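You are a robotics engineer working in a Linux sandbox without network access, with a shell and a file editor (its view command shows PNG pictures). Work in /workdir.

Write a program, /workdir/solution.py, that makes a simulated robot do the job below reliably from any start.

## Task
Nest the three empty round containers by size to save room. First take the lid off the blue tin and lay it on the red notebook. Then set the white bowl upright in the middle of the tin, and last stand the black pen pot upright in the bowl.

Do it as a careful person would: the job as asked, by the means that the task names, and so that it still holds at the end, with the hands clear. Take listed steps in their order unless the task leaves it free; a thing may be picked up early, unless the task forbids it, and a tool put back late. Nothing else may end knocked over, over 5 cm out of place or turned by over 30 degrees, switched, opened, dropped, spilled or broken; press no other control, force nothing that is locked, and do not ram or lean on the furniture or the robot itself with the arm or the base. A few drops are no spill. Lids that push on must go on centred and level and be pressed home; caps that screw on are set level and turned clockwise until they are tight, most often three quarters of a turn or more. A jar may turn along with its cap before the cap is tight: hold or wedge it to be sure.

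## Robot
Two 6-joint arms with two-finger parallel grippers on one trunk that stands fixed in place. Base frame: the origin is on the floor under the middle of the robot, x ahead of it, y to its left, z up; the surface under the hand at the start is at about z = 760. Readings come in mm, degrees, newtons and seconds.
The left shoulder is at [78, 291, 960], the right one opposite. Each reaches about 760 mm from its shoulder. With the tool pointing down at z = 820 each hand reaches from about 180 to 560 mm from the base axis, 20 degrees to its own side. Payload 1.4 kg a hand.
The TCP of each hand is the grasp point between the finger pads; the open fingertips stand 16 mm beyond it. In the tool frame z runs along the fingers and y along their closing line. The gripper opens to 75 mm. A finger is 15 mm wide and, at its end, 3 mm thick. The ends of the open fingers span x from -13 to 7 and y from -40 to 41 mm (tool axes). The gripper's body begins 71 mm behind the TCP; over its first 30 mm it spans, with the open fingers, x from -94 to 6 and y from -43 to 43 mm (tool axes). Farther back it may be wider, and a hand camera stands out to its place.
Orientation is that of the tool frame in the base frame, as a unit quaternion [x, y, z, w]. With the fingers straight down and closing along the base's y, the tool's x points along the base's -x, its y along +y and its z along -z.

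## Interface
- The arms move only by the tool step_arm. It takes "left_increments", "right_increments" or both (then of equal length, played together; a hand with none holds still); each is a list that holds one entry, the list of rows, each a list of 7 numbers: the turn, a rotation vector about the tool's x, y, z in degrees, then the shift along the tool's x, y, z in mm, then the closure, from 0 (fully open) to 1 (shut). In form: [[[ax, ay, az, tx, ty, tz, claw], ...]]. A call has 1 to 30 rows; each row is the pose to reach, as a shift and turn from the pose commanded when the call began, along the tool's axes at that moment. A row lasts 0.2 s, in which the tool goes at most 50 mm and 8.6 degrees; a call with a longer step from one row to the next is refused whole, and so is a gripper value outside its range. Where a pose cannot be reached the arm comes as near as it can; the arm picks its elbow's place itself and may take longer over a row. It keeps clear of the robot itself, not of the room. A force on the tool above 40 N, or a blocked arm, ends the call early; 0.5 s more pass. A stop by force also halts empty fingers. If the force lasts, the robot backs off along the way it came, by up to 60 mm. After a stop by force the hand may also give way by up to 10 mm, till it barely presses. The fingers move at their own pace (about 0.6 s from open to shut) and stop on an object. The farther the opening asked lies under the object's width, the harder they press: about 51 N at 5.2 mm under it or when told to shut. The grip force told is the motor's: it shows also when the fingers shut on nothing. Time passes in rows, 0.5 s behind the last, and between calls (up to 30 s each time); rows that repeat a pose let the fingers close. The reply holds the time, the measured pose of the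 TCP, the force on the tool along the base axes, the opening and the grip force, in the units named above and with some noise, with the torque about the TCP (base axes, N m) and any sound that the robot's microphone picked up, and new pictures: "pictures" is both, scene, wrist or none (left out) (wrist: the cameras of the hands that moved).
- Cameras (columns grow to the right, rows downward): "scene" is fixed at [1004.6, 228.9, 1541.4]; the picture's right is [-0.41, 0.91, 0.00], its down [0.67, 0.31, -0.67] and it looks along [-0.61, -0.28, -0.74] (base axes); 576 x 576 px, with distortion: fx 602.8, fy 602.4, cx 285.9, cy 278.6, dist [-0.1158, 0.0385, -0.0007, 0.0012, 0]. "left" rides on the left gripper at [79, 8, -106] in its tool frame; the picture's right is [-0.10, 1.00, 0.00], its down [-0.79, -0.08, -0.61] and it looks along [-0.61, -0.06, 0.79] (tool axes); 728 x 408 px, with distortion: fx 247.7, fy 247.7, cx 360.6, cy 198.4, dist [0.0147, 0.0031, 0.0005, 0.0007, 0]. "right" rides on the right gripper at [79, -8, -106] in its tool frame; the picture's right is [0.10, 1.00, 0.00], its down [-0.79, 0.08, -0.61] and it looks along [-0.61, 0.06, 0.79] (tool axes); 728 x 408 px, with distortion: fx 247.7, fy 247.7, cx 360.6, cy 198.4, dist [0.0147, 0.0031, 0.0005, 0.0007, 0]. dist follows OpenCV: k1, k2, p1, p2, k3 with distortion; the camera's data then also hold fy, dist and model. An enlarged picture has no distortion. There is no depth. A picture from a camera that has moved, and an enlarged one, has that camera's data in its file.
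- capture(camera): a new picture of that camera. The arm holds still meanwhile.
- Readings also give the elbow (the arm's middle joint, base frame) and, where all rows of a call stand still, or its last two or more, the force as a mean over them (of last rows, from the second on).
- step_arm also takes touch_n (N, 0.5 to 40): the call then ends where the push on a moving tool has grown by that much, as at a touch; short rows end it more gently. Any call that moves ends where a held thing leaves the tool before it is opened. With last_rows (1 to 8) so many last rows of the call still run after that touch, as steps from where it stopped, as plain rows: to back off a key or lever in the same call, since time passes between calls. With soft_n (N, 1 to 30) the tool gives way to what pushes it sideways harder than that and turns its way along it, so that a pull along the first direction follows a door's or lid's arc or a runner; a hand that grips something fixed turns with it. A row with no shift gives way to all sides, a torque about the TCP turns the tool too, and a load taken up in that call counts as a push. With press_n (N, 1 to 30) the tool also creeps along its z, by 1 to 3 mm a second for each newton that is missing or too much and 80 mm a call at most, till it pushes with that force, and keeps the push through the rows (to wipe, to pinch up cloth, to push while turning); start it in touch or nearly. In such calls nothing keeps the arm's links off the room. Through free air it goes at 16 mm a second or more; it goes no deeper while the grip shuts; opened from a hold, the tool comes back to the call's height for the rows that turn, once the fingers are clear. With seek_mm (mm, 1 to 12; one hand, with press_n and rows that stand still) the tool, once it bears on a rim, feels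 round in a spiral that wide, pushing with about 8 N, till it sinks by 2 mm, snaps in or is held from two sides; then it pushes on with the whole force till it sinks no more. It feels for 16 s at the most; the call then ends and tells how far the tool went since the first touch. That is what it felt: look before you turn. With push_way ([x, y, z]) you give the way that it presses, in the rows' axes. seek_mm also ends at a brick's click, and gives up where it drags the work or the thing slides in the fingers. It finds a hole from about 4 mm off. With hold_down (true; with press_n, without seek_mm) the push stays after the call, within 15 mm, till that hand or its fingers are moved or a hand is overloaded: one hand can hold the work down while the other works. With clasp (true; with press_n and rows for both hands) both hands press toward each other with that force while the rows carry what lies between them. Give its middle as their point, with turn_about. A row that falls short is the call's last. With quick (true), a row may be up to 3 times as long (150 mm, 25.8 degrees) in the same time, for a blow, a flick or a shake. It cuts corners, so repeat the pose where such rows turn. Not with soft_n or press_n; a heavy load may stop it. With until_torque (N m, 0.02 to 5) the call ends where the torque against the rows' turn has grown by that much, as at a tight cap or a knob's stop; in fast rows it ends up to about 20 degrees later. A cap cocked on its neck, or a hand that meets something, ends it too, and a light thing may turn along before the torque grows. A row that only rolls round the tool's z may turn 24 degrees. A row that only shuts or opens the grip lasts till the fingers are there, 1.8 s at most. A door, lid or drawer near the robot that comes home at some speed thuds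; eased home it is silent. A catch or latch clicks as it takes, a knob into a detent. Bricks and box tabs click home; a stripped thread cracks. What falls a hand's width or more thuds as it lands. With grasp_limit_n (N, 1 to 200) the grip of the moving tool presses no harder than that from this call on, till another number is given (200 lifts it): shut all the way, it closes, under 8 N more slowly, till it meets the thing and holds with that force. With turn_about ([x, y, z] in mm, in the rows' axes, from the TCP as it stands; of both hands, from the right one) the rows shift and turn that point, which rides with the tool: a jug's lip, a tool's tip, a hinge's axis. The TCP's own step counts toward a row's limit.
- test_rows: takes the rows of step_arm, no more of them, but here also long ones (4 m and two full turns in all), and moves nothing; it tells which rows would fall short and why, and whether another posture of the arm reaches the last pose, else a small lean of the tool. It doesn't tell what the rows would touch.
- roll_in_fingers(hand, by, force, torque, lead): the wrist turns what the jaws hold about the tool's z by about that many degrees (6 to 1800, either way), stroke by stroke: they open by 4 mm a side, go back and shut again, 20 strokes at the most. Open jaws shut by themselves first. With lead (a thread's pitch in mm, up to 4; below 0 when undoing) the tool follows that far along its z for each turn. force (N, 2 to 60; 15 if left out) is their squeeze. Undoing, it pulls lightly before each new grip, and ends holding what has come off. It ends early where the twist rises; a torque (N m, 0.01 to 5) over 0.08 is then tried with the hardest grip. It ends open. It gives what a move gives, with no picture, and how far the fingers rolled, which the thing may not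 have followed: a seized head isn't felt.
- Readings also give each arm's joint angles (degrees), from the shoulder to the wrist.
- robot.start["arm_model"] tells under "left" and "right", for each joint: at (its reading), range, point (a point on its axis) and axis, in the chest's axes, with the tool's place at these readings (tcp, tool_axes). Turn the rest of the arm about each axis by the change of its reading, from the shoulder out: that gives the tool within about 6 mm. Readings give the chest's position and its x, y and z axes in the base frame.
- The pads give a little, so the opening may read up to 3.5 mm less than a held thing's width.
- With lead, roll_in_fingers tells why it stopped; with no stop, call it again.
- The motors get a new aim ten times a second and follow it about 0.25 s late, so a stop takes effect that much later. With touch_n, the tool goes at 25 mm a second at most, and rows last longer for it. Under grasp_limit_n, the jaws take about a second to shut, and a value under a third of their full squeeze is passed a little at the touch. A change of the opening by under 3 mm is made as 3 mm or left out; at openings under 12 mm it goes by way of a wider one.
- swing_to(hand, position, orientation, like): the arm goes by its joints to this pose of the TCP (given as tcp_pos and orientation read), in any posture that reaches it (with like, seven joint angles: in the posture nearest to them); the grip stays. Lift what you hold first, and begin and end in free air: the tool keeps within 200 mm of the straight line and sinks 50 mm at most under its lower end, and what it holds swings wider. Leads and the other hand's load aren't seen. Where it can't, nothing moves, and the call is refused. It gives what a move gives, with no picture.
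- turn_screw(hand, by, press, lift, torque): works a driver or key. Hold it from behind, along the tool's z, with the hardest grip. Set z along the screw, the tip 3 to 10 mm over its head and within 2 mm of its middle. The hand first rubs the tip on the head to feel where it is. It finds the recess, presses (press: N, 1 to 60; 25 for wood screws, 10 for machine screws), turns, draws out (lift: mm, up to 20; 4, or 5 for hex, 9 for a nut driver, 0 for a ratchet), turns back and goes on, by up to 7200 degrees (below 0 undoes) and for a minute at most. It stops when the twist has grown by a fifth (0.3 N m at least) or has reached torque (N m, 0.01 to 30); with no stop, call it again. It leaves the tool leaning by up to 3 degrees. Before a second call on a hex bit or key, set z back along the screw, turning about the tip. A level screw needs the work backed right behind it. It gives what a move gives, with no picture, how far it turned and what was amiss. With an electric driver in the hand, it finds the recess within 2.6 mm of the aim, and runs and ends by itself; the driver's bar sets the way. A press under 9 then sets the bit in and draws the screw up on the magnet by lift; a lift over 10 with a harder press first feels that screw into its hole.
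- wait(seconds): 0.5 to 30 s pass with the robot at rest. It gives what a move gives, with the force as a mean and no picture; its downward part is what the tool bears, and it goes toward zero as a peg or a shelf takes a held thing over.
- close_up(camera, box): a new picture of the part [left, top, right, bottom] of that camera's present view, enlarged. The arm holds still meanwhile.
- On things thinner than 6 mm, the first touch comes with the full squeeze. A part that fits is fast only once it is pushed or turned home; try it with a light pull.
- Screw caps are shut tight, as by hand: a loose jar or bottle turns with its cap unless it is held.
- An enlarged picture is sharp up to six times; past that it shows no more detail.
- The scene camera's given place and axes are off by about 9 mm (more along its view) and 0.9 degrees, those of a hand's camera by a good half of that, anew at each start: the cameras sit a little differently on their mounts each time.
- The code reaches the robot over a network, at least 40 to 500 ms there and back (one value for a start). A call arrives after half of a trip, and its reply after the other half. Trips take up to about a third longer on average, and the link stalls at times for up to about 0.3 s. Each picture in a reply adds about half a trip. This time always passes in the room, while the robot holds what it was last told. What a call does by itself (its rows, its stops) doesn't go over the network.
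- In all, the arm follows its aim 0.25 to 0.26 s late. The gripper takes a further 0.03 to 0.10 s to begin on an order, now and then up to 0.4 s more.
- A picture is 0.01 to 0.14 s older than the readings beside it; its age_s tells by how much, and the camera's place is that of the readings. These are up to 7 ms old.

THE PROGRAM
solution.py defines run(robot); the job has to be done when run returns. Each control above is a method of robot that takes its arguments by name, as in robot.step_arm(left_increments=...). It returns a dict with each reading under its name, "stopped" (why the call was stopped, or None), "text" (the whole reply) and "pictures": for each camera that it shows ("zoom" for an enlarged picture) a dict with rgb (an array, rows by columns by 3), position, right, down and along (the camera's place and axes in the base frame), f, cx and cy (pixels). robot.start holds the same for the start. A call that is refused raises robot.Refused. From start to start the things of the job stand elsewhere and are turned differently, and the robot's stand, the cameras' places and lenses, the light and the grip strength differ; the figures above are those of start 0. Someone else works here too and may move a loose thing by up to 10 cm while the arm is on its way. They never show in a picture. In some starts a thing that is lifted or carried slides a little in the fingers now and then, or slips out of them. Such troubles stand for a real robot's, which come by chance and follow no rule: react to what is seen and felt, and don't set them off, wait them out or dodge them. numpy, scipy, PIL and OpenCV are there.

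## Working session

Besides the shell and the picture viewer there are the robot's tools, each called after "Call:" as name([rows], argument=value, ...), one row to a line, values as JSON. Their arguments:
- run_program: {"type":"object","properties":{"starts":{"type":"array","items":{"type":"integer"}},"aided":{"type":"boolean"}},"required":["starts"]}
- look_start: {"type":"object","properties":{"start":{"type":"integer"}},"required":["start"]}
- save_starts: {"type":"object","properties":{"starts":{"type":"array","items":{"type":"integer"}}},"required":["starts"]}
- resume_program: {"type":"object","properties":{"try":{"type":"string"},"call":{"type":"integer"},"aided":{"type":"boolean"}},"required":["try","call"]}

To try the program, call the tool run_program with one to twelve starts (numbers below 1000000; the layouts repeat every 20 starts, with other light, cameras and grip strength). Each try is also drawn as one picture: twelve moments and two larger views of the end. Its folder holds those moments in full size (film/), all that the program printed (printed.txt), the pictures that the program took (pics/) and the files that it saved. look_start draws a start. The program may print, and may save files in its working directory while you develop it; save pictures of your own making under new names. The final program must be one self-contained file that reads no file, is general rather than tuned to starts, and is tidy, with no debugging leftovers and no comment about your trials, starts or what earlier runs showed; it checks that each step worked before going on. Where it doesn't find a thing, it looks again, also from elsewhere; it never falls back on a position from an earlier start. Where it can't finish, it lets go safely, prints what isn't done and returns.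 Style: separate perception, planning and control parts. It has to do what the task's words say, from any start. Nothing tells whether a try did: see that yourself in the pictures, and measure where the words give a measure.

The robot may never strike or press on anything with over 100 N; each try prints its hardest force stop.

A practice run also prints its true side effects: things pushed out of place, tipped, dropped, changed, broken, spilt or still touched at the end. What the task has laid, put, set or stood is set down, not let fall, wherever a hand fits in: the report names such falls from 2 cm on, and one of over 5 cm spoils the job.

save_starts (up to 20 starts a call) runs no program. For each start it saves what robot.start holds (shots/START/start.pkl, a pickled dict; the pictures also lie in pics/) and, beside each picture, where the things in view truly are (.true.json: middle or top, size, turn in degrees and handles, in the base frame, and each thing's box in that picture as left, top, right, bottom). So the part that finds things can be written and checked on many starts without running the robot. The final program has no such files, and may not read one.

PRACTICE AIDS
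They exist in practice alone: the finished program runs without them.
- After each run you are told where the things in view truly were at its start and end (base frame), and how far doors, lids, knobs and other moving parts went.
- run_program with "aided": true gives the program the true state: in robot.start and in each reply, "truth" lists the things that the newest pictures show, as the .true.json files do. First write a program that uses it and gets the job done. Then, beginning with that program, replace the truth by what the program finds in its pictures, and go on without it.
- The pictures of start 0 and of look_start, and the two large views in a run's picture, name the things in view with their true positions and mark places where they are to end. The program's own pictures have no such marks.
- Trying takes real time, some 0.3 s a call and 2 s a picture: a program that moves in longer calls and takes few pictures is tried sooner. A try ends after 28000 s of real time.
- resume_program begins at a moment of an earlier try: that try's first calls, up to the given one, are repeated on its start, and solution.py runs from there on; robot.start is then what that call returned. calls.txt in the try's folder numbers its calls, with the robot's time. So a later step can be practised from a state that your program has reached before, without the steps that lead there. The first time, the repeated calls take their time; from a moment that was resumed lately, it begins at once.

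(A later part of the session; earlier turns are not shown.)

```bash
cd /workdir; cat src/d_plan.py src/f_job.py
```

```text
FINGER_OUTLINE = np.array([(7.0, -70.0), (7.0, 16.0), (-6.0, 16.0), (-50.0, -36.0)])
FINGER_BALLS = np.array([(x, side * y, z, radius) for side in (-1, 1) for x, y, z, radius in (
    (0, 18, 9, 9), (-8, 20, -14, 16), (-14, 26, -45, 22), (-45, 26, -52, 20), (-76, 28, -67, 19))], float)
BODY_BALLS = np.array([(-17, -22, -82, 26), (-17, 22, -82, 26), (-71, -22, -82, 26), (-71, 22, -82, 26),
                       (-44, 0, -115, 38), (-44, 0, -160, 40),
                       (10, 0, -122, 12), (35, 0, -121, 12), (60, 0, -120, 14), (86, 0, -115, 24)], float)
TOOL_BALLS = np.vstack([FINGER_BALLS, BODY_BALLS])
FINGERS_DOWN = turn(Y, 180.0)


def carried_balls(thing, hold):
    """Small balls, in the tool frame, over the surface of a held thing."""
    points = thing.surface(hold)
    return np.c_[points, np.full(len(points), 3.0)]


def arm_balls(kinematics, tool):
    """Balls, in the base frame, that cover an arm from its elbow to its fingertips."""
    elbow, forearm, wrist, _ = kinematics.frames(kinematics.joints(tool))
    links = [place(elbow) + share * (place(forearm) - place(elbow)) for share in np.linspace(0, 1, 7)]
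    links += [place(wrist), place(wrist) + 55.0 * wrist[..., :3, 2]]
    centres = np.concatenate([transform(tool, TOOL_BALLS[:, :3]), np.stack(links, -2)], -2)
    return centres, np.r_[TOOL_BALLS[:, 3], np.full(len(links), 45.0)]


class Obstacles:
    """The table, the robot's own stand and the things, each as a footprint with a top."""

    PLATE_FRONT, PLATE_SIDE, PLATE_TOP = 186.0, 432.0, 877.0
    COLUMNS = [(60.0, y, 55.0, 1400.0) for y in (-300.0, 0.0, 300.0)]

    def __init__(self, poses):
        discs = list(self.COLUMNS)
        for thing, pose in poses.items():
            points = thing.surface(pose)
            middle = (points[:, :2].min(0) + points[:, :2].max(0)) / 2
            discs.append((*middle, length(points[:, :2] - middle).max(), points[:, 2].max()))
        self.discs = np.array(discs)
        self.tops = np.r_[self.discs[:, 3], self.PLATE_TOP, TABLE_Z]

    def gaps(self, points):
        """The level distances from the points to each footprint; the table's comes last."""
        discs = np.maximum(length(points[..., None, :2] - self.discs[:, :2]) - self.discs[:, 2], 0.0)
        plate = np.hypot(np.maximum(points[..., 0] - self.PLATE_FRONT, 0.0),
                         np.maximum(np.abs(points[..., 1]) - self.PLATE_SIDE, 0.0))[..., None]
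        return np.concatenate([discs, plate, np.zeros_like(plate)], -1)

    def clearance(self, tools, balls):
        points = transform(tools, balls[:, :3])
        above = np.maximum(points[..., 2:] - self.tops, 0.0)
        return (np.hypot(self.gaps(points), above) - balls[:, 3:]).min((-1, -2))

    def lift(self, tools, balls, margin):
        """How far each tool pose has to rise for the balls to pass with that margin."""
        points = transform(tools, balls[:, :3])
        margins = np.r_[np.full(len(self.discs), margin), margin / 3, margin]
        room = (balls[:, 3:] + margins) ** 2 - self.gaps(points) ** 2
        rise = self.tops + np.sqrt(np.maximum(room, 0.0)) - points[..., 2:]
        return np.where(room > 0, rise, 0.0).max((-1, -2)).clip(0.0)


@dataclass(frozen=True)
class Pinch:
    """Where a thing is taken: its wall or knob goes between the finger pads."""
    radius: float
    height: float
    flare: float
    depth: float
    flat_depth: float
    opening: float
    release: float
    tilts: tuple

    def tool(self, side, tilt):
        """The tool's pose in the thing's frame; tilt leans it about the closing line."""
        leaning = turn(Y, -tilt) @ FINGERS_DOWN
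        steps = np.linspace(0, 1, 100)[:, None, None]
        edge = (FINGER_OUTLINE[:-1] + steps * np.diff(FINGER_OUTLINE, axis=0)).reshape(-1, 2)
        ahead, _, up = transform(leaning, np.insert(edge, 1, 0.0, axis=1)).T
        depth = self.depth + (self.flat_depth - self.depth) * (tilt / 70.0) ** 2
        level = up.min() + depth
        span = ahead[up <= level]
        return (pose_of((0.0, side * self.radius, self.height)) @ turn(X, -side * self.flare)
                @ pose_of((-(span.min() + span.max()) / 2, 0.0, -level)) @ leaning)


PINCHES = {
    LID: Pinch(0.0, 30.5, 0.0, 10.0, 10.0, opening=50.0, release=42.0,
               tilts=(0, 8, 15, 22, 30, 40, 50, 60)),
    BOWL: Pinch(73.0, 67.0, 16.0, 18.0, 17.0, opening=45.0, release=22.0,
                tilts=(-20, -10, 0, 10, 20, 30, 37, 44, 51, 58, 65)),
    POT: Pinch(39.5, 96.5, 0.0, 20.0, 14.0, opening=40.0, release=26.0,
               tilts=(-30, -15, 0, 10, 20, 30, 35, 40, 45, 50, 55, 60, 64, 68, 72, 76)),
}


def goal_of(thing, poses):
    """Where the thing belongs, given where its seat is."""
    seat = poses[SEATS[thing]]
    if thing is LID:
        return pose_of(np.maximum(place(seat), (Obstacles.PLATE_FRONT + 102.0, -np.inf, NOTEBOOK_TOP)))
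    return pose_of(place(seat) + SEAT_HEIGHTS[thing] * Z)


def is_in_place(thing, poses):
    pose, goal = poses[thing], goal_of(thing, poses)
    return (level_distance(pose, goal) < (30.0 if thing is LID else 10.0)
            and abs(place(pose)[2] - place(goal)[2]) < 7.0 and lean(pose) < 6.0)


def apart_from(poses, pose):
    """The things other than those that stand at that pose, or under it."""
    return {thing: other for thing, other in poses.items() if level_distance(other, pose) > 45.0}


def spare_spots(thing, poses, ground):
    """Free places for the thing, first those that are near and lie among points known to be on the table."""
    points = np.vstack([grid(TABLE_REACH, 25.0) + TABLE_MIDDLE, ground]) * (1.0, 1.0, 0.0) + TABLE_Z * Z
    points = points[Obstacles(without(poses, thing)).gaps(points)[:, :-1].min(1) > max(thing.wall)[0] + 15.0]
    hull = cv2.convexHull(np.float32(ground)[:, :2].copy())
    outside = np.array([max(-cv2.pointPolygonTest(hull, (float(x), float(y)), True), 0.0) for x, y, _ in points])
    return pose_of(points[np.argsort(length(points - place(poses[thing])) + 12.0 * outside)[:25]])


def standing_off(tool, up, back, axis=Z):
    """The tool drawn off a thing with that axis: up between the finger pads, and back."""
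    closing = tool[..., :3, 1]
    return moved(tool, up * unit(axis - (closing @ axis)[..., None] * closing) - back * tool[..., :3, 2])


@dataclass(frozen=True)
class Grasp:
    hand: str
    tool: np.ndarray
    cost: float


class Planner:
    """Chooses hands, grasps and ways from the poses of the things."""

    HEADINGS = turn(Z, np.arange(0.0, 360.0, 7.5))
    LOOK, NEAR = (32.0, 85.0), (36.0, 4.0)
    MARGIN = 22.0

    def __init__(self, start):
        self.arms = {hand: Kinematics(hand, start) for hand in HANDS}
        self.eye = np.asarray(start["pictures"]["scene"]["position"], float)

    def _strain(self, hand, tools, stations, thing, pose, poses):
        """The cost of working from these tool poses, by way of the stations; infinite where it can't be done."""
        arm = self.arms[hand]
        slack = arm.slack(np.stack([tools] + stations)).min(0)
        clear = np.minimum(Obstacles(apart_from(poses, pose)).clearance(tools, FINGER_BALLS),
                           Obstacles(poses).clearance(tools, BODY_BALLS))
        touches = Obstacles(without(poses, thing)).clearance(tools, FINGER_BALLS) < 0.0
        joints = arm.joints(tools)
        cost = (6.0 * np.exp(-np.maximum(slack, 0.0) / 6.0) + 6.0 * np.exp(-np.maximum(clear, 0.0) / 10.0)
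                + (joints[..., 4] / 70.0) ** 2 + 0.3 * (joints[..., 5] / 100.0) ** 2)
        return np.where((slack > 0.5) & (clear > 3.0) & ~touches, cost, np.inf)

    def _hidden(self, hand, tools, points):
        """The share of the points that the arm would hide from the scene camera."""
        centres, radii = arm_balls(self.arms[hand], tools)
        offsets = centres - self.eye
        along = offsets @ unit(points - self.eye).T
        return (np.sum(offsets ** 2, -1)[..., None] - along ** 2 < radii[:, None] ** 2).any(-2).mean(-1)

    def _setting_down(self, hand, thing, tool, goal, poses):
        """The tool's poses with the thing at the goal, one for each heading, and their costs."""
        tools, others = goal @ self.HEADINGS @ tool, without(poses, thing)
        entry = Obstacles(others).lift(goal, carried_balls(thing, np.eye(4)), self.MARGIN)
        cost = self._strain(hand, tools, [moved(tools, max(entry, 45.0) * Z)], thing, goal, others)
        rim = transform(goal, revolve([max(thing.wall)], 16)[:, 0])
        return tools, cost + 5.0 * self._hidden(hand, tools, rim) ** 2

    def grasps(self, thing, poses, goal):
        """Grasps that also serve for setting the thing down at the goal, the best first."""
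        pinch, found = PINCHES[thing], []
        for hand, arm in self.arms.items():
            for side in (-1, 1) if pinch.radius else (1,):
                for tilt in pinch.tilts:
                    tool = pinch.tool(side, tilt)
                    picks = poses[thing] @ self.HEADINGS @ tool
                    stations = [standing_off(picks, *station, poses[thing][:3, 2]) for station in (self.LOOK, self.NEAR)]
                    picking = self._strain(hand, picks, stations + [moved(picks, 30.0 * Z)], thing, poses[thing], poses)
                    if not np.isfinite(picking).any():
                        continue
                    spots, setting = self._setting_down(hand, thing, tool, goal, poses)
                    travel = arm.joints(picks)[:, None, 3:] - arm.joints(spots)[None, :, 3:]
                    cost = picking + (setting + (length(travel) / 100.0) ** 2).min(1)
                    best = int(np.argmin(cost))
                    if np.isfinite(cost[best]):
                        found.append(Grasp(hand, self.HEADINGS[best] @ tool, cost[best] + (tilt / 30.0) ** 2))
        return sorted(found, key=lambda grasp: grasp.cost)

    def carry(self, hand, thing, hold, tool, goal, poses):
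        """The way that takes a held thing from that tool pose to over the goal, or None."""
        arm = self.arms[hand]
        spots, cost = self._setting_down(hand, thing, inverse(hold), goal, poses)
        cost = cost + (length((arm.joints(spots) - arm.joints(tool))[:, 3:]) / 100.0) ** 2
        for index in np.argsort(cost)[:min(6, np.isfinite(cost).sum())]:
            way = self.route(hand, tool, spots[index], without(poses, thing), carried_balls(thing, hold))
            if way is not None:
                return way
        return None

    def route(self, hand, first, last, poses, load=None):
        """Tool poses from first to last, as high as it takes to pass over what is in the way."""
        arm, obstacles = self.arms[hand], Obstacles(poses)
        balls = TOOL_BALLS if load is None else np.vstack([TOOL_BALLS, load])
        shares = np.linspace(0.0, 1.0, 41)
        straight = blend(first, last, shares)
        across = unit(np.cross(Z, place(last) - place(first)))
        arch = np.sin(np.pi * shares)[:, None] * across
        ways = [(moved(straight, bow * arch), abs(bow) / 5.0) for bow in (0, -50, 50, -100, 100)]
        start, end = arm.joints(first), arm.joints(last)
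        ways.append((arm.pose(start + shares[:, None] * (end - start)), -10.0 if load is None else 60.0))
        least = min(arm.slack(first), arm.slack(last), 0.5) - 1.5
        best, best_cost = None, np.inf
        for way, cost in ways:
            run = np.r_[0.0, np.cumsum(np.maximum(length(np.diff(place(way), axis=0)), 2.0))]
            ramp, low = 0.8 * np.maximum(np.abs(run[:, None] - run) - 15.0, 0.0), way
            for _ in range(3):
                way = arm.drawn_in(moved(way, (obstacles.lift(way, balls, self.MARGIN) - ramp).max(1).clip(0.0)[:, None] * Z))
            detour = length(place(way) - place(low))
            cost += detour.mean() + 5.0 * level_distance(way, low).max()
            sound = (arm.slack(way).min() >= least and np.abs(np.diff(arm.joints(way), axis=0)).max() < 25.0
                     and detour.max() < 250.0 and obstacles.lift(way, balls, self.MARGIN / 2).max() < 3.0)
            if sound and cost < best_cost:
                best, best_cost = way, cost
        return best


@dataclass
class Load:
    """A thing in a hand; hold is its pose in the tool frame."""
    thing: Thing
    arm: Arm
    hold: np.ndarray
    setbacks: int = 0

    @property
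    def pose(self):
        return self.arm.pose @ self.hold

    def upright_at(self, position):
        """The tool's pose that has the thing upright at that position."""
        return pose_of(position, aligned(self.pose, Z)[:3, :3]) @ inverse(self.hold)


class Job:
    """Puts each thing in its place in turn, looking before and after every move that matters."""

    ROUNDS = 20
    THINGS = (LID, TIN, BOWL, POT, NOTEBOOK)

    def __init__(self, robot):
        self.planner = Planner(robot.start)
        self.arms = {hand: Arm(robot, self.planner.arms[hand]) for hand in HANDS}
        self.eyes = Eyes(robot, self.arms)
        self.poses, self.ground = self.eyes.poses, []
        self.load, self.missing = None, []

    def run(self):
        for _ in range(self.ROUNDS):
            try:
                if self.advance():
                    print("Done: the lid lies on the notebook, the bowl stands in the tin and the pen pot in the bowl.")
                    return
            except Setback as setback:
                print(f"Setback: {setback}.")
        self.give_up()

    def undone(self):
        return [thing for thing, seat in SEATS.items() if self.eyes.looks(thing) in self.missing
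                or thing not in self.poses or seat not in self.poses or not is_in_place(thing, self.poses)]

    def advance(self):
        """Do the next step, or go on with the one that was cut short; tells whether all is done."""
        if self.load is not None:
            self.load.setbacks += 1
            self.watch_load()
            self.eyes.survey([thing for thing in self.THINGS if thing is not self.load.thing])
            if self.load.setbacks > 2:
                self.put_aside()
        if self.load is None:
            self.look_around()
            if not self.undone():
                return True
            thing = self.undone()[0]
            if self.eyes.looks(thing) in self.missing or len(self.poses) < len(self.THINGS):
                raise Setback(f"the {self.missing[0].name} is not to be seen")
            if thing is BOWL and is_over_its_seat(POT, self.poses[POT], self.poses):
                self.pick_up(POT, spare_spots(POT, self.poses, self.ground)[0])
                self.put_aside()
                return False
            self.pick_up(thing, goal_of(thing, self.poses))
        self.set_down(goal_of(self.load.thing, self.poses), SEATS[self.load.thing])
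        return False

    def give_up(self):
        for action in (self.put_aside, self.lower_and_let_go, self.look_around):
            try:
                action()
            except Setback as setback:
                print(f"Setback: {setback}.")
        for thing in self.undone():
            print(f"Not done: the {thing.name} is not in its place at the {SEATS[thing].name}.")

    def travel(self, arm, tool):
        way = self.planner.route(arm.hand, arm.pose, tool, self.poses)
        if way is None:
            raise Setback(f"the {arm.hand} arm finds no way")
        arm.follow(way, 40.0)

    def clear_hands(self):
        for arm in self.arms.values():
            if length(place(arm.kinematics.rest()) - place(arm.pose)) > 40.0:
                arm.opening = arm.opening or 35.0
                self.travel(arm, arm.kinematics.rest())

    def look_around(self):
        """With the hands clear, find every thing; the hands' cameras help where the scene camera fails."""
        self.clear_hands()
        self.missing = self.eyes.survey(self.THINGS)
        for arm in self.arms.values():
            for outlook in arm.kinematics.outlooks():
                if self.missing:
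                    self.travel(arm, outlook)
                    view = self.eyes.wrist(arm)
                    self.missing = [shape for shape in self.missing if not self.eyes.search(shape, view, False)]
            self.clear_hands()
        self.ground += [place(pose) for pose in self.poses.values()]

    def sight(self, arm, thing, spread, within):
        """Find the thing in the hand's camera, and learn from that where the hand truly is."""
        shape, known, view = self.eyes.looks(thing), self.poses[thing], self.eyes.wrist(arm)
        sighting = locate(view, shape, known, spread)
        if not sighting or length(shape.middle(sighting.pose) - shape.middle(known)) > within:
            raise Setback(f"the {thing.name} is not where it was")
        arm.learn(shape, inverse(arm.pose) @ sighting.pose, known, view.noise(place(known)), afresh=True)

    def pick_up(self, thing, goal):
        """Take the thing with a grasp that also serves for setting it down at the goal."""
        pose = self.poses[thing]
        grasps = self.planner.grasps(thing, self.poses, goal)
        if not grasps:
            raise Setback(f"no hand can take the {thing.name} to its place")
        arm, tool = self.arms[grasps[0].hand], pose @ grasps[0].tool
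        look, near = (standing_off(tool, *station, pose[:3, 2]) for station in (Planner.LOOK, Planner.NEAR))
        arm.opening = PINCHES[thing].opening
        self.travel(arm, look)
        stand_by = arm.joints
        try:
            self.sight(arm, thing, Eyes.UNSURE, 45.0)
            arm.settle(near, 20.0, 2.5)
            stand_by = arm.joints
            self.sight(arm, thing, (4.0, 4.0, 1.5), 14.0)
            arm.settle(tool, 8.0, 2.0)
            self.sight(arm, thing, (3.0, 3.0, 1.2), 9.0)
            arm.settle(tool, 5.0, 1.5)
            arm.set_fingers(0.0)
            if not arm.holds_something:
                raise Setback(f"the fingers missed the {thing.name}")
        except Setback:
            arm.set_fingers(PINCHES[thing].opening)
            arm.follow(arm.kinematics.pose(stand_by), 10.0)
            arm.kinematics.forget()
            raise
        self.load = Load(thing, arm, inverse(arm.pose) @ pose)
        arm.bear(thing.newtons, place(self.load.hold @ pose_of(0.45 * thing.rim * Z)))
        arm.settle(moved(arm.pose, 25.0 * Z), 8.0, 5.0)
        self.watch_load()

    def watch_load(self, seat=None):
        """Measure how the thing sits in the hand and where it is; tells whether it was seen against its seat."""
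        load, arm, thing = self.load, self.load.arm, self.load.thing
        self.poses[thing] = load.pose
        if not arm.holds_something:
            self.load = None
            arm.bear()
            raise Setback(f"the {thing.name} is no longer in the hand")
        tool, wrist = arm.pose, self.eyes.wrist(arm)
        close = locate_held(wrist, thing, tool, load.hold)
        if close:
            load.hold = inverse(tool) @ close.pose
        around = [thing.surface(load.pose)] + ([seat.surface(self.poses[seat])] if seat in (TIN, BOWL) else [])
        scene = self.eyes.scene(np.vstack(around))
        far = locate(scene, thing, load.pose, (7.0, 7.0, 3.0)) or locate(scene, thing, load.pose, Eyes.UNSURE)
        if far:
            surprise = length(np.cross(place(far.pose) - place(load.pose), scene.axes[2])) > 12.0
            arm.learn(thing, load.hold, far.pose, scene.noise(place(far.pose)), afresh=surprise)
        self.poses[thing] = load.pose
        if seat is NOTEBOOK:
            self.eyes.search(NOTEBOOK, self.eyes.scene())
        if seat in (None, NOTEBOOK):
            return bool(close or far)
        from_afar = self.eyes.confirm(seat, Eyes.STANDING, scene) and bool(far)
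        known, wrist.things = self.poses[seat], {**self.poses, thing: tool @ load.hold}
        below = locate(wrist, seat, tool @ inverse(arm.pose) @ known, (3.0, 3.0, 1.0) if from_afar else Eyes.LOOSE)
        if below:
            arm.learn(seat, inverse(tool) @ below.pose, known, 6.0 * wrist.noise(place(known)), afresh=not from_afar)
            self.poses[thing] = load.pose
        return from_afar or bool(below)

    def set_down(self, goal, seat=None):
        """Carry the load to the goal, which follows its seat, and lower it in stages."""
        load, arm, thing = self.load, self.load.arm, self.load.thing
        way = self.planner.carry(arm.hand, thing, load.hold, arm.pose, goal, self.poses)
        if way is None:
            raise Setback(f"the {thing.name} can't be carried to its place")
        arm.follow(way, 25.0)
        seen = seat is None
        for height in (25.0, 8.0, -1.5):
            seen |= self.watch_load(seat)
            before, goal = goal, goal if seat is None else goal_of(thing, self.poses)
            if not seen or level_distance(goal, before) > 20.0:
                raise Setback(f"the {seat.name} is not where it was")
            over = load.upright_at((*place(goal)[:2], place(load.pose)[2]))
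            if length(place(over) - place(arm.pose)) > 3.0:
                arm.settle(over, 8.0, 2.0)
            if height > 0:
                arm.settle(load.upright_at(place(goal) + height * Z), 10.0, 1.5)
            else:
                arm.follow(load.upright_at(place(goal) + height * Z), 3.0, trim=False)
        self.watch_load()
        if level_distance(load.pose, goal) > (10.0 if seat in (TIN, BOWL) else 25.0) or place(load.pose)[2] > place(goal)[2] + 9.0:
            raise Setback(f"the {thing.name} did not come to its place")
        self.let_go()

    def let_go(self):
        load, arm = self.load, self.load.arm
        arm.unload()
        self.poses[load.thing], self.load = load.pose, None
        arm.set_fingers(PINCHES[load.thing].release)
        arm.follow(standing_off(arm.pose, 40.0, 0.0), 10.0)

    def put_aside(self):
        """Set the load down on a free part of the table that the hand can reach."""
        load = self.load
        if load is not None:
            for spot in spare_spots(load.thing, self.poses, self.ground):
                if self.planner.carry(load.arm.hand, load.thing, load.hold, load.arm.pose, spot, self.poses) is not None:
                    return self.set_down(spot)
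            raise Setback(f"there is no place for the {load.thing.name}")

    def lower_and_let_go(self):
        """Put the load down on whatever is under it."""
        load = self.load
        if load is not None:
            floor = moved(load.arm.pose, -300.0 * Z)
            rise = Obstacles(without(self.poses, load.thing)).lift(floor, carried_balls(load.thing, load.hold), -2.0)
            load.arm.follow(moved(floor, rise * Z), 4.0, trim=False)
            self.let_go()


def run(robot):
    Job(robot).run()
```

```bash
cd /workdir; cat src/b_perc.py
```

```text
# ======================================================================================
# Perception
# ======================================================================================

class View:
    """A picture, its camera (moved by the correction) and what is known to stand in its way."""

    def __init__(self, picture, correction=np.eye(4)):
        self.axes = np.array([picture[name] for name in ("right", "down", "along")], float) @ correction[:3, :3].T
        self.origin = transform(correction, np.array([picture["position"]], float))[0]
        self.focal = np.array([picture["f"], picture.get("fy", picture["f"])], float)
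        self.centre = np.array([picture["cx"], picture["cy"]], float)
        self.distortion = np.asarray(picture.get("dist", np.zeros(5)), float)
        self.rgb = np.asarray(picture["rgb"])[..., :3].astype(np.float32)
        self.lab = cv2.cvtColor(self.rgb / 255.0, cv2.COLOR_RGB2Lab) * np.float32([1.0, 1.5, 1.5])
        self.size = np.array(self.rgb.shape[1::-1])
        self.free = np.zeros(self.rgb.shape[:2], np.uint8)
        self.free[3:-3, 3:-3] = 1
        self.things = {}

    def flat(self, points):
        local = (points - self.origin) @ self.axes.T
        return np.clip(local[..., :2] / np.maximum(local[..., 2:], 1.0), -3.0, 3.0)

    def project(self, points):
        x, y = np.moveaxis(self.flat(points), -1, 0)
        k1, k2, p1, p2, k3 = self.distortion
        square = x * x + y * y
        gain = 1 + square * (k1 + square * (k2 + square * k3))
        bent = np.stack([x * gain + 2 * p1 * x * y + p2 * (square + 2 * x * x),
                         y * gain + p1 * (square + 2 * y * y) + 2 * p2 * x * y], -1)
        return bent * self.focal + self.centre

    def scale(self, points):
        """Pixels to the millimetre at those points."""
        return self.focal[0] / np.maximum((points - self.origin) @ self.axes[2], 1.0)

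    def cells(self, points):
        """The rows and columns at which the points appear, kept within the picture."""
        column, row = np.moveaxis(np.clip(np.rint(self.project(points)), 0, self.size - 1).astype(int), -1, 0)
        return row, column

    def sample(self, pixels):
        pixels = pixels.astype(np.float32)
        return cv2.remap(self.lab, pixels[..., 0], pixels[..., 1], cv2.INTER_LINEAR, borderMode=cv2.BORDER_REPLICATE)

    def hide_hull(self, points, border):
        hull = cv2.convexHull(np.rint(self.project(points)).astype(np.int32))
        cv2.fillConvexPoly(self.free, hull, 0)
        cv2.polylines(self.free, [hull], True, 0, border)

    def hide_balls(self, centres, radii):
        for pixel, radius in zip(self.project(centres), radii * self.scale(centres)):
            cv2.circle(self.free, (int(pixel[0]), int(pixel[1])), int(min(radius, 2000)), 0, -1)

    def behind(self, points, profile, pose, skip, thickness):
        """Which points a round wall hides, leaving out the first skip mm of each line of sight."""
        sights = self.origin - points
        reaches = np.minimum(np.arange(skip, 240.0, 2 * thickness), length(sights)[:, None])
        local = transform(inverse(pose), points[:, None] + unit(sights)[:, None] * reaches[..., None])
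        section = np.stack([length(local[..., :2]), local[..., 2]], -1)
        hidden = np.zeros(len(points), bool)
        for first, last in zip(np.array(profile[:-1], float), np.array(profile[1:], float)):
            share = np.clip((section - first) @ (last - first) / length(last - first) ** 2, 0.0, 1.0)
            hidden |= (length(section - first - share[..., None] * (last - first)) < thickness).any(1)
        return hidden

    def sees(self, points, on=None):
        """Which points, on that thing, neither the robot nor another thing hides."""
        seen = self.free[self.cells(points)] > 0
        for thing, pose in self.things.items():
            if thing is not NOTEBOOK and (on is None or thing.name != on.name):
                sights = unit(self.origin - points)
                close = seen & (length(np.cross(thing.middle(pose) - points, sights)) < 115.0)
                seen[close] = ~self.behind(points[close], thing.wall, pose, 5.0, 2.5)
        return seen

    def noise(self, point):
        """The covariance of a fitted position and axis there: range is the least sure."""
        sight = point - self.origin
        return linalg.block_diag(0.6 ** 2 * np.eye(3) + 0.007 ** 2 * np.outer(sight, sight), 0.7 ** 2 * np.eye(3))

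    def box(self, points, border):
        """The part of the picture, in its own proportions, that holds the points."""
        pixels = np.clip(self.project(points), 0, self.size - 1)
        low, high = pixels.min(0), pixels.max(0)
        share = ((high - low + 2 * border * self.scale(points.mean(0))) / self.size).max()
        half = np.clip(share, 1 / 6, 1.0) * (self.size - 1) / 2
        middle = np.clip((low + high) / 2, half, self.size - 1 - half)
        return [int(round(value)) for value in (*(middle - half), *(middle + half))]


@dataclass
class Edges:
    """A thing's edges as one view shows them, cut into short stretches of nine points each."""
    points: np.ndarray
    normals: np.ndarray
    outer: np.ndarray

    def __getitem__(self, chosen):
        return Edges(self.points[chosen], self.normals[chosen], self.outer[chosen])

    def __len__(self):
        return len(self.points)

    @property
    def middles(self):
        return self.points[:, 4]


def solid_outline(profile, pose, view):
    points = transform(pose, revolve(profile, 120).reshape(-1, 3))
    hull = cv2.convexHull(view.flat(points).astype(np.float32) * 1000, returnPoints=False)[:, 0]
    return points[np.r_[hull, hull[0]]]


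def ring_outlines(section, pose, view):
    """The two closed curves along which lines of sight graze a ring."""
    section, eye = np.asarray(section), transform(inverse(pose), view.origin[None])[0]
    points = revolve(section, 120)
    sights = section - np.c_[unit(points[:, 0, :2]) @ eye[:2], np.full(len(points), eye[2])][:, None]
    mean = sights.mean(1, keepdims=True)
    angles = np.arctan2(mean[..., 0] * sights[..., 1] - mean[..., 1] * sights[..., 0], np.sum(mean * sights, -1))
    around = np.r_[np.arange(len(points)), 0]
    return [transform(pose, points[around, pick[around]]) for pick in (angles.argmax(1), angles.argmin(1))]


def tube_flanks(radius, low, high, pose, view):
    eye = transform(inverse(pose), view.origin[None])[0]
    if length(eye[:2]) < 1.5 * radius:
        return []
    angles = np.arctan2(eye[1], eye[0]) + np.array([-1, 1]) * np.arccos(radius / length(eye[:2]))
    return [transform(pose, np.array([(radius * np.cos(angle), radius * np.sin(angle), z) for z in (low, high)]))
            for angle in angles]


def stretches(curve, view, stretch):
    """Cut a curve into stretches of about so many pixels; the normals point outward."""
    run = np.r_[0.0, np.cumsum(length(np.diff(view.project(curve), axis=0)) + 1e-6)]
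    count = int(np.clip(run[-1] / stretch + 0.5, 6 if len(curve) > 2 else 1, 110))
    at = (np.arange(count * 9) + 0.5) / (count * 9) * run[-1]
    points = np.stack([np.interp(at, run, column) for column in curve.T], -1)
    pixels = view.project(points)
    normals = unit(ndimage.uniform_filter1d(np.gradient(pixels, axis=0), 3, axis=0))[:, ::-1] * (1, -1)
    normals *= 1.0 if np.sum(normals * (pixels - pixels.mean(0))) >= 0 else -1.0
    return points.reshape(count, 9, 3), normals.reshape(count, 9, 2)


def edges_of(thing, pose, view, stretch=16.0):
    curves = [solid_outline(profile, pose, view) for profile in thing.solids]
    for section in thing.rings:
        curves += ring_outlines(section, pose, view)[bool(thing.solids):]
    for tube in thing.tubes:
        curves += tube_flanks(*tube, pose, view)
    curves += [transform(pose, line[index:index + 2]) for line in thing.lines for index in range(len(line) - 1)]
    points, normals = zip(*(stretches(curve, view, stretch) for curve in curves))
    outer = np.arange(sum(map(len, points))) < len(points[0]) * bool(thing.solids)
    edges = Edges(np.vstack(points), np.vstack(normals), outer)
    for section in thing.rings:
        (inner, low), (outside, high) = np.min(section, 0), np.max(section, 0)
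        wall = [((inner + outside) / 2, z) for z in (low, high)]
        edges = edges[~view.behind(edges.middles, wall, pose, 12.0, 1.2)]
    return edges


INWARD_CHANGE = {"white": np.array([1.0, 0.0, 0.0]), "blue": np.array([0.0, 0.0, -1.0]), "grey": np.zeros(3)}


def edge_strength(view, edges, colour, reach, blur):
    """For each stretch, how much of an edge there is at each offset along its normal."""
    step = max(0.5, blur / 2)
    offsets = step * np.arange(-np.ceil((reach + 3 * blur) / step), np.ceil((reach + 3 * blur) / step) + 1)
    pixels = view.project(edges.points)[..., None, :] + edges.normals[..., None, :] * offsets[:, None]
    strips = view.sample(pixels.reshape(-1, len(offsets), 2)).reshape(*pixels.shape[:3], 3).mean(1)
    change = -2.5 * blur / step * ndimage.gaussian_filter1d(strips, blur / step, axis=1, order=1, mode="nearest")
    expected = INWARD_CHANGE[colour]
    agrees = np.where(edges.outer[:, None] & expected.any(), 0.55 + 0.45 * np.tanh(4 * unit(change) @ expected), 1.0)
    return offsets, np.log1p(length(change) * agrees ** 2 / 2.0)


def nudged(thing, pose, change):
    """The pose shifted, and turned about the middle of the thing's rim, by six numbers."""
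    return moved(pose @ pose_of(thing.rim * Z) @ turn(change[3:]) @ pose_of(-thing.rim * Z), change[:3])


def edge_motion(view, edges, thing, pose):
    """How far, in pixels along its normal, each stretch moves with each of the six numbers."""
    here = view.project(edges.middles)
    steps = [nudged(thing, pose, 0.1 * step) @ inverse(pose) for step in np.eye(6)]
    return np.stack([10 * np.sum((view.project(transform(step, edges.middles)) - here) * edges.normals[:, 4], -1)
                     for step in steps], -1)


def best_change(offsets, strength, motion, stiffness, drift, reach):
    """The change that lays most stretches on edges: a narrowing random search."""
    random = np.random.default_rng(0)
    rows = np.arange(len(motion))
    shape = np.linalg.cholesky(np.linalg.inv(motion.T @ motion / len(motion) / (reach / 4) ** 2 + stiffness))
    mean = best = np.zeros(motion.shape[1])
    for _ in range(6):
        trials = np.vstack([best, mean + random.standard_normal((400, len(mean))) @ shape.T])
        at = np.clip((trials @ motion.T - offsets[0]) / (offsets[1] - offsets[0]), 0, len(offsets) - 1.001)
        index = at.astype(int)
        found = strength[rows, index] * (1 - at + index) + strength[rows, index + 1] * (at - index)
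        away = trials + drift
        order = np.argsort(0.01 * np.sum(away @ stiffness * away, -1) - found.mean(1))
        best, elite = trials[order[0]], trials[order[:30]]
        mean = (elite.mean(0) + best) / 2
        shape = np.linalg.cholesky(np.cov(elite.T) + 0.05 * shape @ shape.T)
    return best


def nearest_peaks(offsets, strength, reach):
    """For each stretch the offset of its strongest edge nearby, and whether that edge stands out."""
    peak = (strength[:, 1:-1] >= strength[:, :-2]) & (strength[:, 1:-1] > strength[:, 2:])
    peak &= np.abs(offsets[1:-1]) <= reach
    index = np.argmax(np.where(peak, strength[:, 1:-1], 0.0), 1) + 1
    before, top, after = (strength[np.arange(len(index)), index + step] for step in (-1, 0, 1))
    between = (after - before) / np.maximum(4 * top - 2 * (before + after), 1e-6)
    return offsets[index] + (offsets[1] - offsets[0]) * between, peak.any(1) & (top > np.median(strength, 1) + 0.3)


@dataclass
class Sighting:
    """A fitted pose, the share of its edges in view and how well the picture bears them out."""
    pose: np.ndarray
    seen: float = 0.0
    support: float = 0.0
    score: float = 0.0
    stands: bool = False

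    def __bool__(self):
        return bool(self.seen > 0.25 and self.support > 0.55 and self.score > 0.4)

    @property
    def merit(self):
        return bool(self), self.score * np.sqrt(self.seen)


def fit(view, thing, pose, expected, spread, reach=12.0):
    """Lay the thing's edges on those of the picture, starting from pose, within reach pixels.

    spread tells how far it may lie from expected: mm sideways, mm in height and degrees.
    """
    stiffness = np.diag(1.0 / np.repeat(spread, (2, 1, 3)) ** 2)
    for window, blur in ((reach, reach / 6), (reach / 2, reach / 10), (4.0, 1.0), (3.0, 1.0)):
        every = edges_of(thing, pose, view)
        edges = every[view.sees(every.middles, thing) & view.free[view.cells(every.points)].all(1)]
        if len(edges) < 10:
            return Sighting(pose)
        offsets, strength = edge_strength(view, edges, thing.colour, max(window, 8.0), max(blur, 1.0))
        motion = edge_motion(view, edges, thing, pose)
        drift = np.r_[thing.middle(pose) - thing.middle(expected), turn_vector(inverse(expected) @ pose)]
        before, pose = pose, nudged(thing, pose, best_change(offsets, strength, motion, stiffness, drift, window))
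    found, clear = nearest_peaks(offsets, strength, 2.0)
    weights = clear.astype(float)
    for _ in range(4):
        change = np.linalg.solve((motion.T * weights) @ motion + stiffness, (motion.T * weights) @ found - stiffness @ drift)
        weights = clear / (1 + ((found - motion @ change) / 0.7) ** 2)
    return Sighting(nudged(thing, before, change), len(edges) / len(every),
                    np.mean(clear & (np.abs(found - motion @ change) < 1.3)),
                    np.mean(strength[:, len(offsets) // 2] - strength.mean(1)))


class EdgeMap:
    """Edge strength by direction, made tolerant, for trying a thing at many places at once."""

    DIRECTIONS = 12

    def __init__(self, view, tolerance):
        self.view, blur = view, max(0.7, tolerance / 2.5)
        smooth = cv2.GaussianBlur(view.lab, (0, 0), blur)
        across, down = (cv2.Sobel(smooth, cv2.CV_32F, *order, scale=blur / 8) for order in ((1, 0), (0, 1)))
        squares = [cv2.transform(a * b, np.ones((1, 3))) for a, b in ((across, across), (across, down), (down, down))]
        maps = np.array([np.log1p(np.sqrt(np.abs(cv2.transform(cv2.merge(squares), np.array([[c * c, 2 * c * s, s * s]])))))
                         for c, s in revolve([(1.0, 0.0)], 2 * self.DIRECTIONS)[:self.DIRECTIONS, 0, :2]])
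        maps = np.clip(maps - np.roll(maps, self.DIRECTIONS // 2, 0), 0.0, 0.7)
        maps = [cv2.GaussianBlur(layer, (0, 0), 0.6 * tolerance) for layer in maps]
        around = (int(7 * tolerance) * 2 + 1,) * 2
        self.maps = np.array([(layer - 0.7 * cv2.blur(layer, around)) * view.free for layer in maps])

    def scores(self, thing, pose, shifts):
        """How well the thing's edges meet the picture's at each shift of the pose."""
        edges = edges_of(thing, pose, self.view, 8.0)
        edges = edges[:: len(edges) // 120 + 1]
        angles = np.arctan2(edges.normals[:, 4, 1], edges.normals[:, 4, 0])
        layers = np.rint(angles / np.pi * self.DIRECTIONS).astype(int) % self.DIRECTIONS
        return self.maps[(layers, *self.view.cells(edges.middles + shifts[:, None]))].mean(1)


def grid(half_widths, steps):
    axes = [step * np.arange(-np.ceil(half / step), np.ceil(half / step) + 1)
            for half, step in zip(half_widths, np.broadcast_to(steps, 3))]
    return np.stack(np.meshgrid(*axes, indexing="ij"), -1).reshape(-1, 3)


def best_apart(points, scores, count, apart):
    """The indices of the best scores whose points lie apart from each other."""
    scores, chosen = scores.copy(), []
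    while len(chosen) < count and np.isfinite(scores).any():
        chosen.append(int(np.argmax(scores)))
        scores[length(points - points[chosen[-1]]) < apart] = -np.inf
    return chosen


def locate(view, thing, expected, spread, tries=3):
    """Search for the thing within about three spreads of where it is expected."""
    widths, sight = np.repeat(spread[:2], (2, 1)), thing.middle(expected) - view.origin
    scale = view.scale(thing.middle(expected))
    step = max(widths.max() / 5.0, 2.5 / scale)
    across = unit(np.cross(sight, view.axes[1]))
    frame = np.array([across, np.cross(unit(sight), across), unit(sight)])
    steps = step * np.array([1.0, 1.0, max(1.0, length(sight) / max(thing.wall)[0] / 1.5)])
    if widths.min() < widths.max() / 2:
        frame, steps = np.eye(3), np.array([step, step, 2 * step])
    shifts = grid(2.5 * length(frame * widths), steps) @ frame
    shifts = shifts[length(shifts / widths) < 3.0]
    scores = EdgeMap(view, step * scale).scores(thing, expected, shifts)
    starts = [shifts[index] for index in best_apart(shifts @ frame.T / steps, scores, tries, 2.5)]
    return max((fit(view, thing, moved(expected, shift), expected, spread, max(8.0, 2.5 * step * scale))
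                for shift in starts + [np.zeros(3)]), key=lambda sighting: sighting.merit)


TABLE_MIDDLE, TABLE_REACH = np.array([540.0, 0.0, 0.0]), (420.0, 720.0, 0.0)


def has_its_colour(view, thing, pose):
    """Whether enough, or little enough, of the thing is blue: that tells its round look-alikes apart."""
    patch = np.zeros_like(view.free)
    cv2.fillConvexPoly(patch, cv2.convexHull(np.c_[view.cells(thing.surface(pose))[::-1]].astype(np.int32)), 1)
    blueness = -view.lab[(patch & view.free) > 0][:, 2]
    if len(blueness) == 0:
        return False
    if thing.colour == "blue":
        return np.percentile(blueness, 95) > (14.0 if thing is TIN else 30.0)
    return np.percentile(blueness, 70) < 32.0


def stood_on(floor, view, thing, sighting, leeway):
    """The sighting slid along the line of sight onto the floor, if the thing all but stands there."""
    sight = thing.middle(sighting.pose) - view.origin
    slide = sight * (floor - place(sighting.pose)[2]) / min(sight[2], -1.0)
    if length(slide) > 18.0 * leeway or lean(sighting.pose) > 10.0:
        return sighting
    pose = moved(sighting.pose, slide)
    if lean(pose) < 3.0 * leeway:
        pose = pose_of(thing.middle(pose) - thing.rim * Z)
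    return replace(sighting, pose=pose, stands=True)


def postures(thing, tilts):
    """The thing leaning by those angles every way round, with its lowest point on the table."""
    poses = [turn(Z, heading) @ turn(X, tilt) for tilt in tilts
             for heading in np.linspace(0, 360, int(22 * np.sin(np.radians(tilt))) + 1, endpoint=False)]
    return [moved(pose, (*-thing.middle(pose)[:2], standing_height(thing) - thing.surface(pose)[:, 2].min()))
            for pose in poses]


def search_table(view, thing, attitudes, middle=TABLE_MIDDLE, reach=TABLE_REACH, count=3):
    """Poses that the picture may show: the attitudes, shifted over that part of the table."""
    edge_map = EdgeMap(view, max(2.0, 3.0 * view.scale(middle + TABLE_Z * Z)))
    tile, poses, scores = grid((60.0, 60.0, 0.0), 4.0), [], []
    for attitude in attitudes:
        for centre in grid(reach, 120.0) + middle:
            pose = moved(attitude, centre)
            if view.free[view.cells(thing.middle(pose) + tile)].any():
                tile_scores = edge_map.scores(thing, pose, tile)
                for index in best_apart(tile, tile_scores, 2, 30.0):
                    poses.append(moved(pose, tile[index]))
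                    scores.append(tile_scores[index])
    poses = np.reshape(poses, (-1, 4, 4))
    best = best_apart(np.c_[thing.middle(poses), 80.0 * poses[:, :3, 2]], np.array(scores), 4 * count, 25.0)
    return [pose for pose in poses[best] if has_its_colour(view, thing, pose)][:count]


def locate_notebook(view, expected=None):
    """The pose of the middle of the notebook's cover, from a map of what is red at its height."""
    cell = 4.0
    middle, reach = (TABLE_MIDDLE, TABLE_REACH) if expected is None else (place(expected), (260.0, 260.0, 0.0))
    points = grid(reach, cell) + (*middle[:2], NOTEBOOK_TOP)
    shape = (2 * int(np.ceil(reach[0] / cell)) + 1, -1)
    redness = np.clip((view.lab[view.cells(points)][:, 1] - np.median(view.lab[..., 1]) - 17.0) / 5.0, -1.0, 1.0)
    redness = (redness * view.sees(points)).reshape(shape).astype(np.float32)
    offsets = grid((150.0, 150.0, 0.0), cell)
    headings = turn(Z, np.arange(0.0, 180.0, 4.0))
    scores = []
    for heading in headings:
        inside = (NOTEBOOK_SIZE / 2 - np.abs(offsets @ heading[:3, :2])).min(1)
        kernel = np.clip(inside / cell + 0.5, 0.0, 1.0).reshape(int(np.sqrt(len(offsets))), -1)
        scores.append(cv2.filter2D(redness, -1, kernel / kernel.sum(), borderType=cv2.BORDER_CONSTANT).ravel())
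    scores = np.array(scores)
    if expected is not None:
        scores -= 0.02 * (1.0 - np.exp(-length(points - place(expected)) / 25.0))
    heading, index = np.unravel_index(np.argmax(scores), scores.shape)
    return moved(headings[heading], points[index]) if scores[heading, index] > 0.12 else None


def locate_held(view, thing, tool, hold):
    """Find a thing in the hand, which may have turned between the finger pads."""
    sightings = []
    for angle in (0.0, 12.0, -12.0, 24.0, -24.0):
        sightings.append(locate(view, thing, tool @ turn(Y, angle) @ hold, (4.0, 4.0, 5.0)))
        if sightings[-1] and sightings[-1].support > 0.7:
            break
    return max(sightings, key=lambda sighting: sighting.merit)


def fit_fingers(view, tool, opening):
    """Where the picture shows the tool, going by the outline of its fingertips."""
    fingers = Thing("fingers", ((opening / 2, 0.0),), lines=both_fingers(FINGER_EDGE, opening))
    return locate(view, fingers, tool, (5.0, 5.0, 0.4))


def levelling(view, standing):
    """The likeliest correction of a camera that makes the things stand upright on the table."""
    along = view.axes[2]
    doubt = np.zeros((6, 6))
    doubt[:3, :3], doubt[3:, 3:] = 5.0 ** 2 * np.eye(3) + 12.0 ** 2 * np.outer(along, along), 0.6 ** 2 * np.eye(3)
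    rows, misses = [], []
    for thing, pose in standing.items():
        lever = np.radians(np.cross(thing.middle(pose) - view.origin, Z))
        tilt = np.degrees(np.cross(pose[:3, 2], Z))
        rows += [np.r_[Z, lever] / 1.5, np.r_[0, 0, 0, X] / 0.6, np.r_[0, 0, 0, Y] / 0.6]
        misses += [(standing_height(thing) + thing.rim - thing.middle(pose)[2]) / 1.5, tilt[0] / 0.6, tilt[1] / 0.6]
    rows = np.reshape(rows, (-1, 6))
    change = np.linalg.solve(rows.T @ rows + inverse(doubt), rows.T @ misses)
    return pose_of(view.origin + change[:3]) @ turn(change[3:]) @ pose_of(-view.origin)
```

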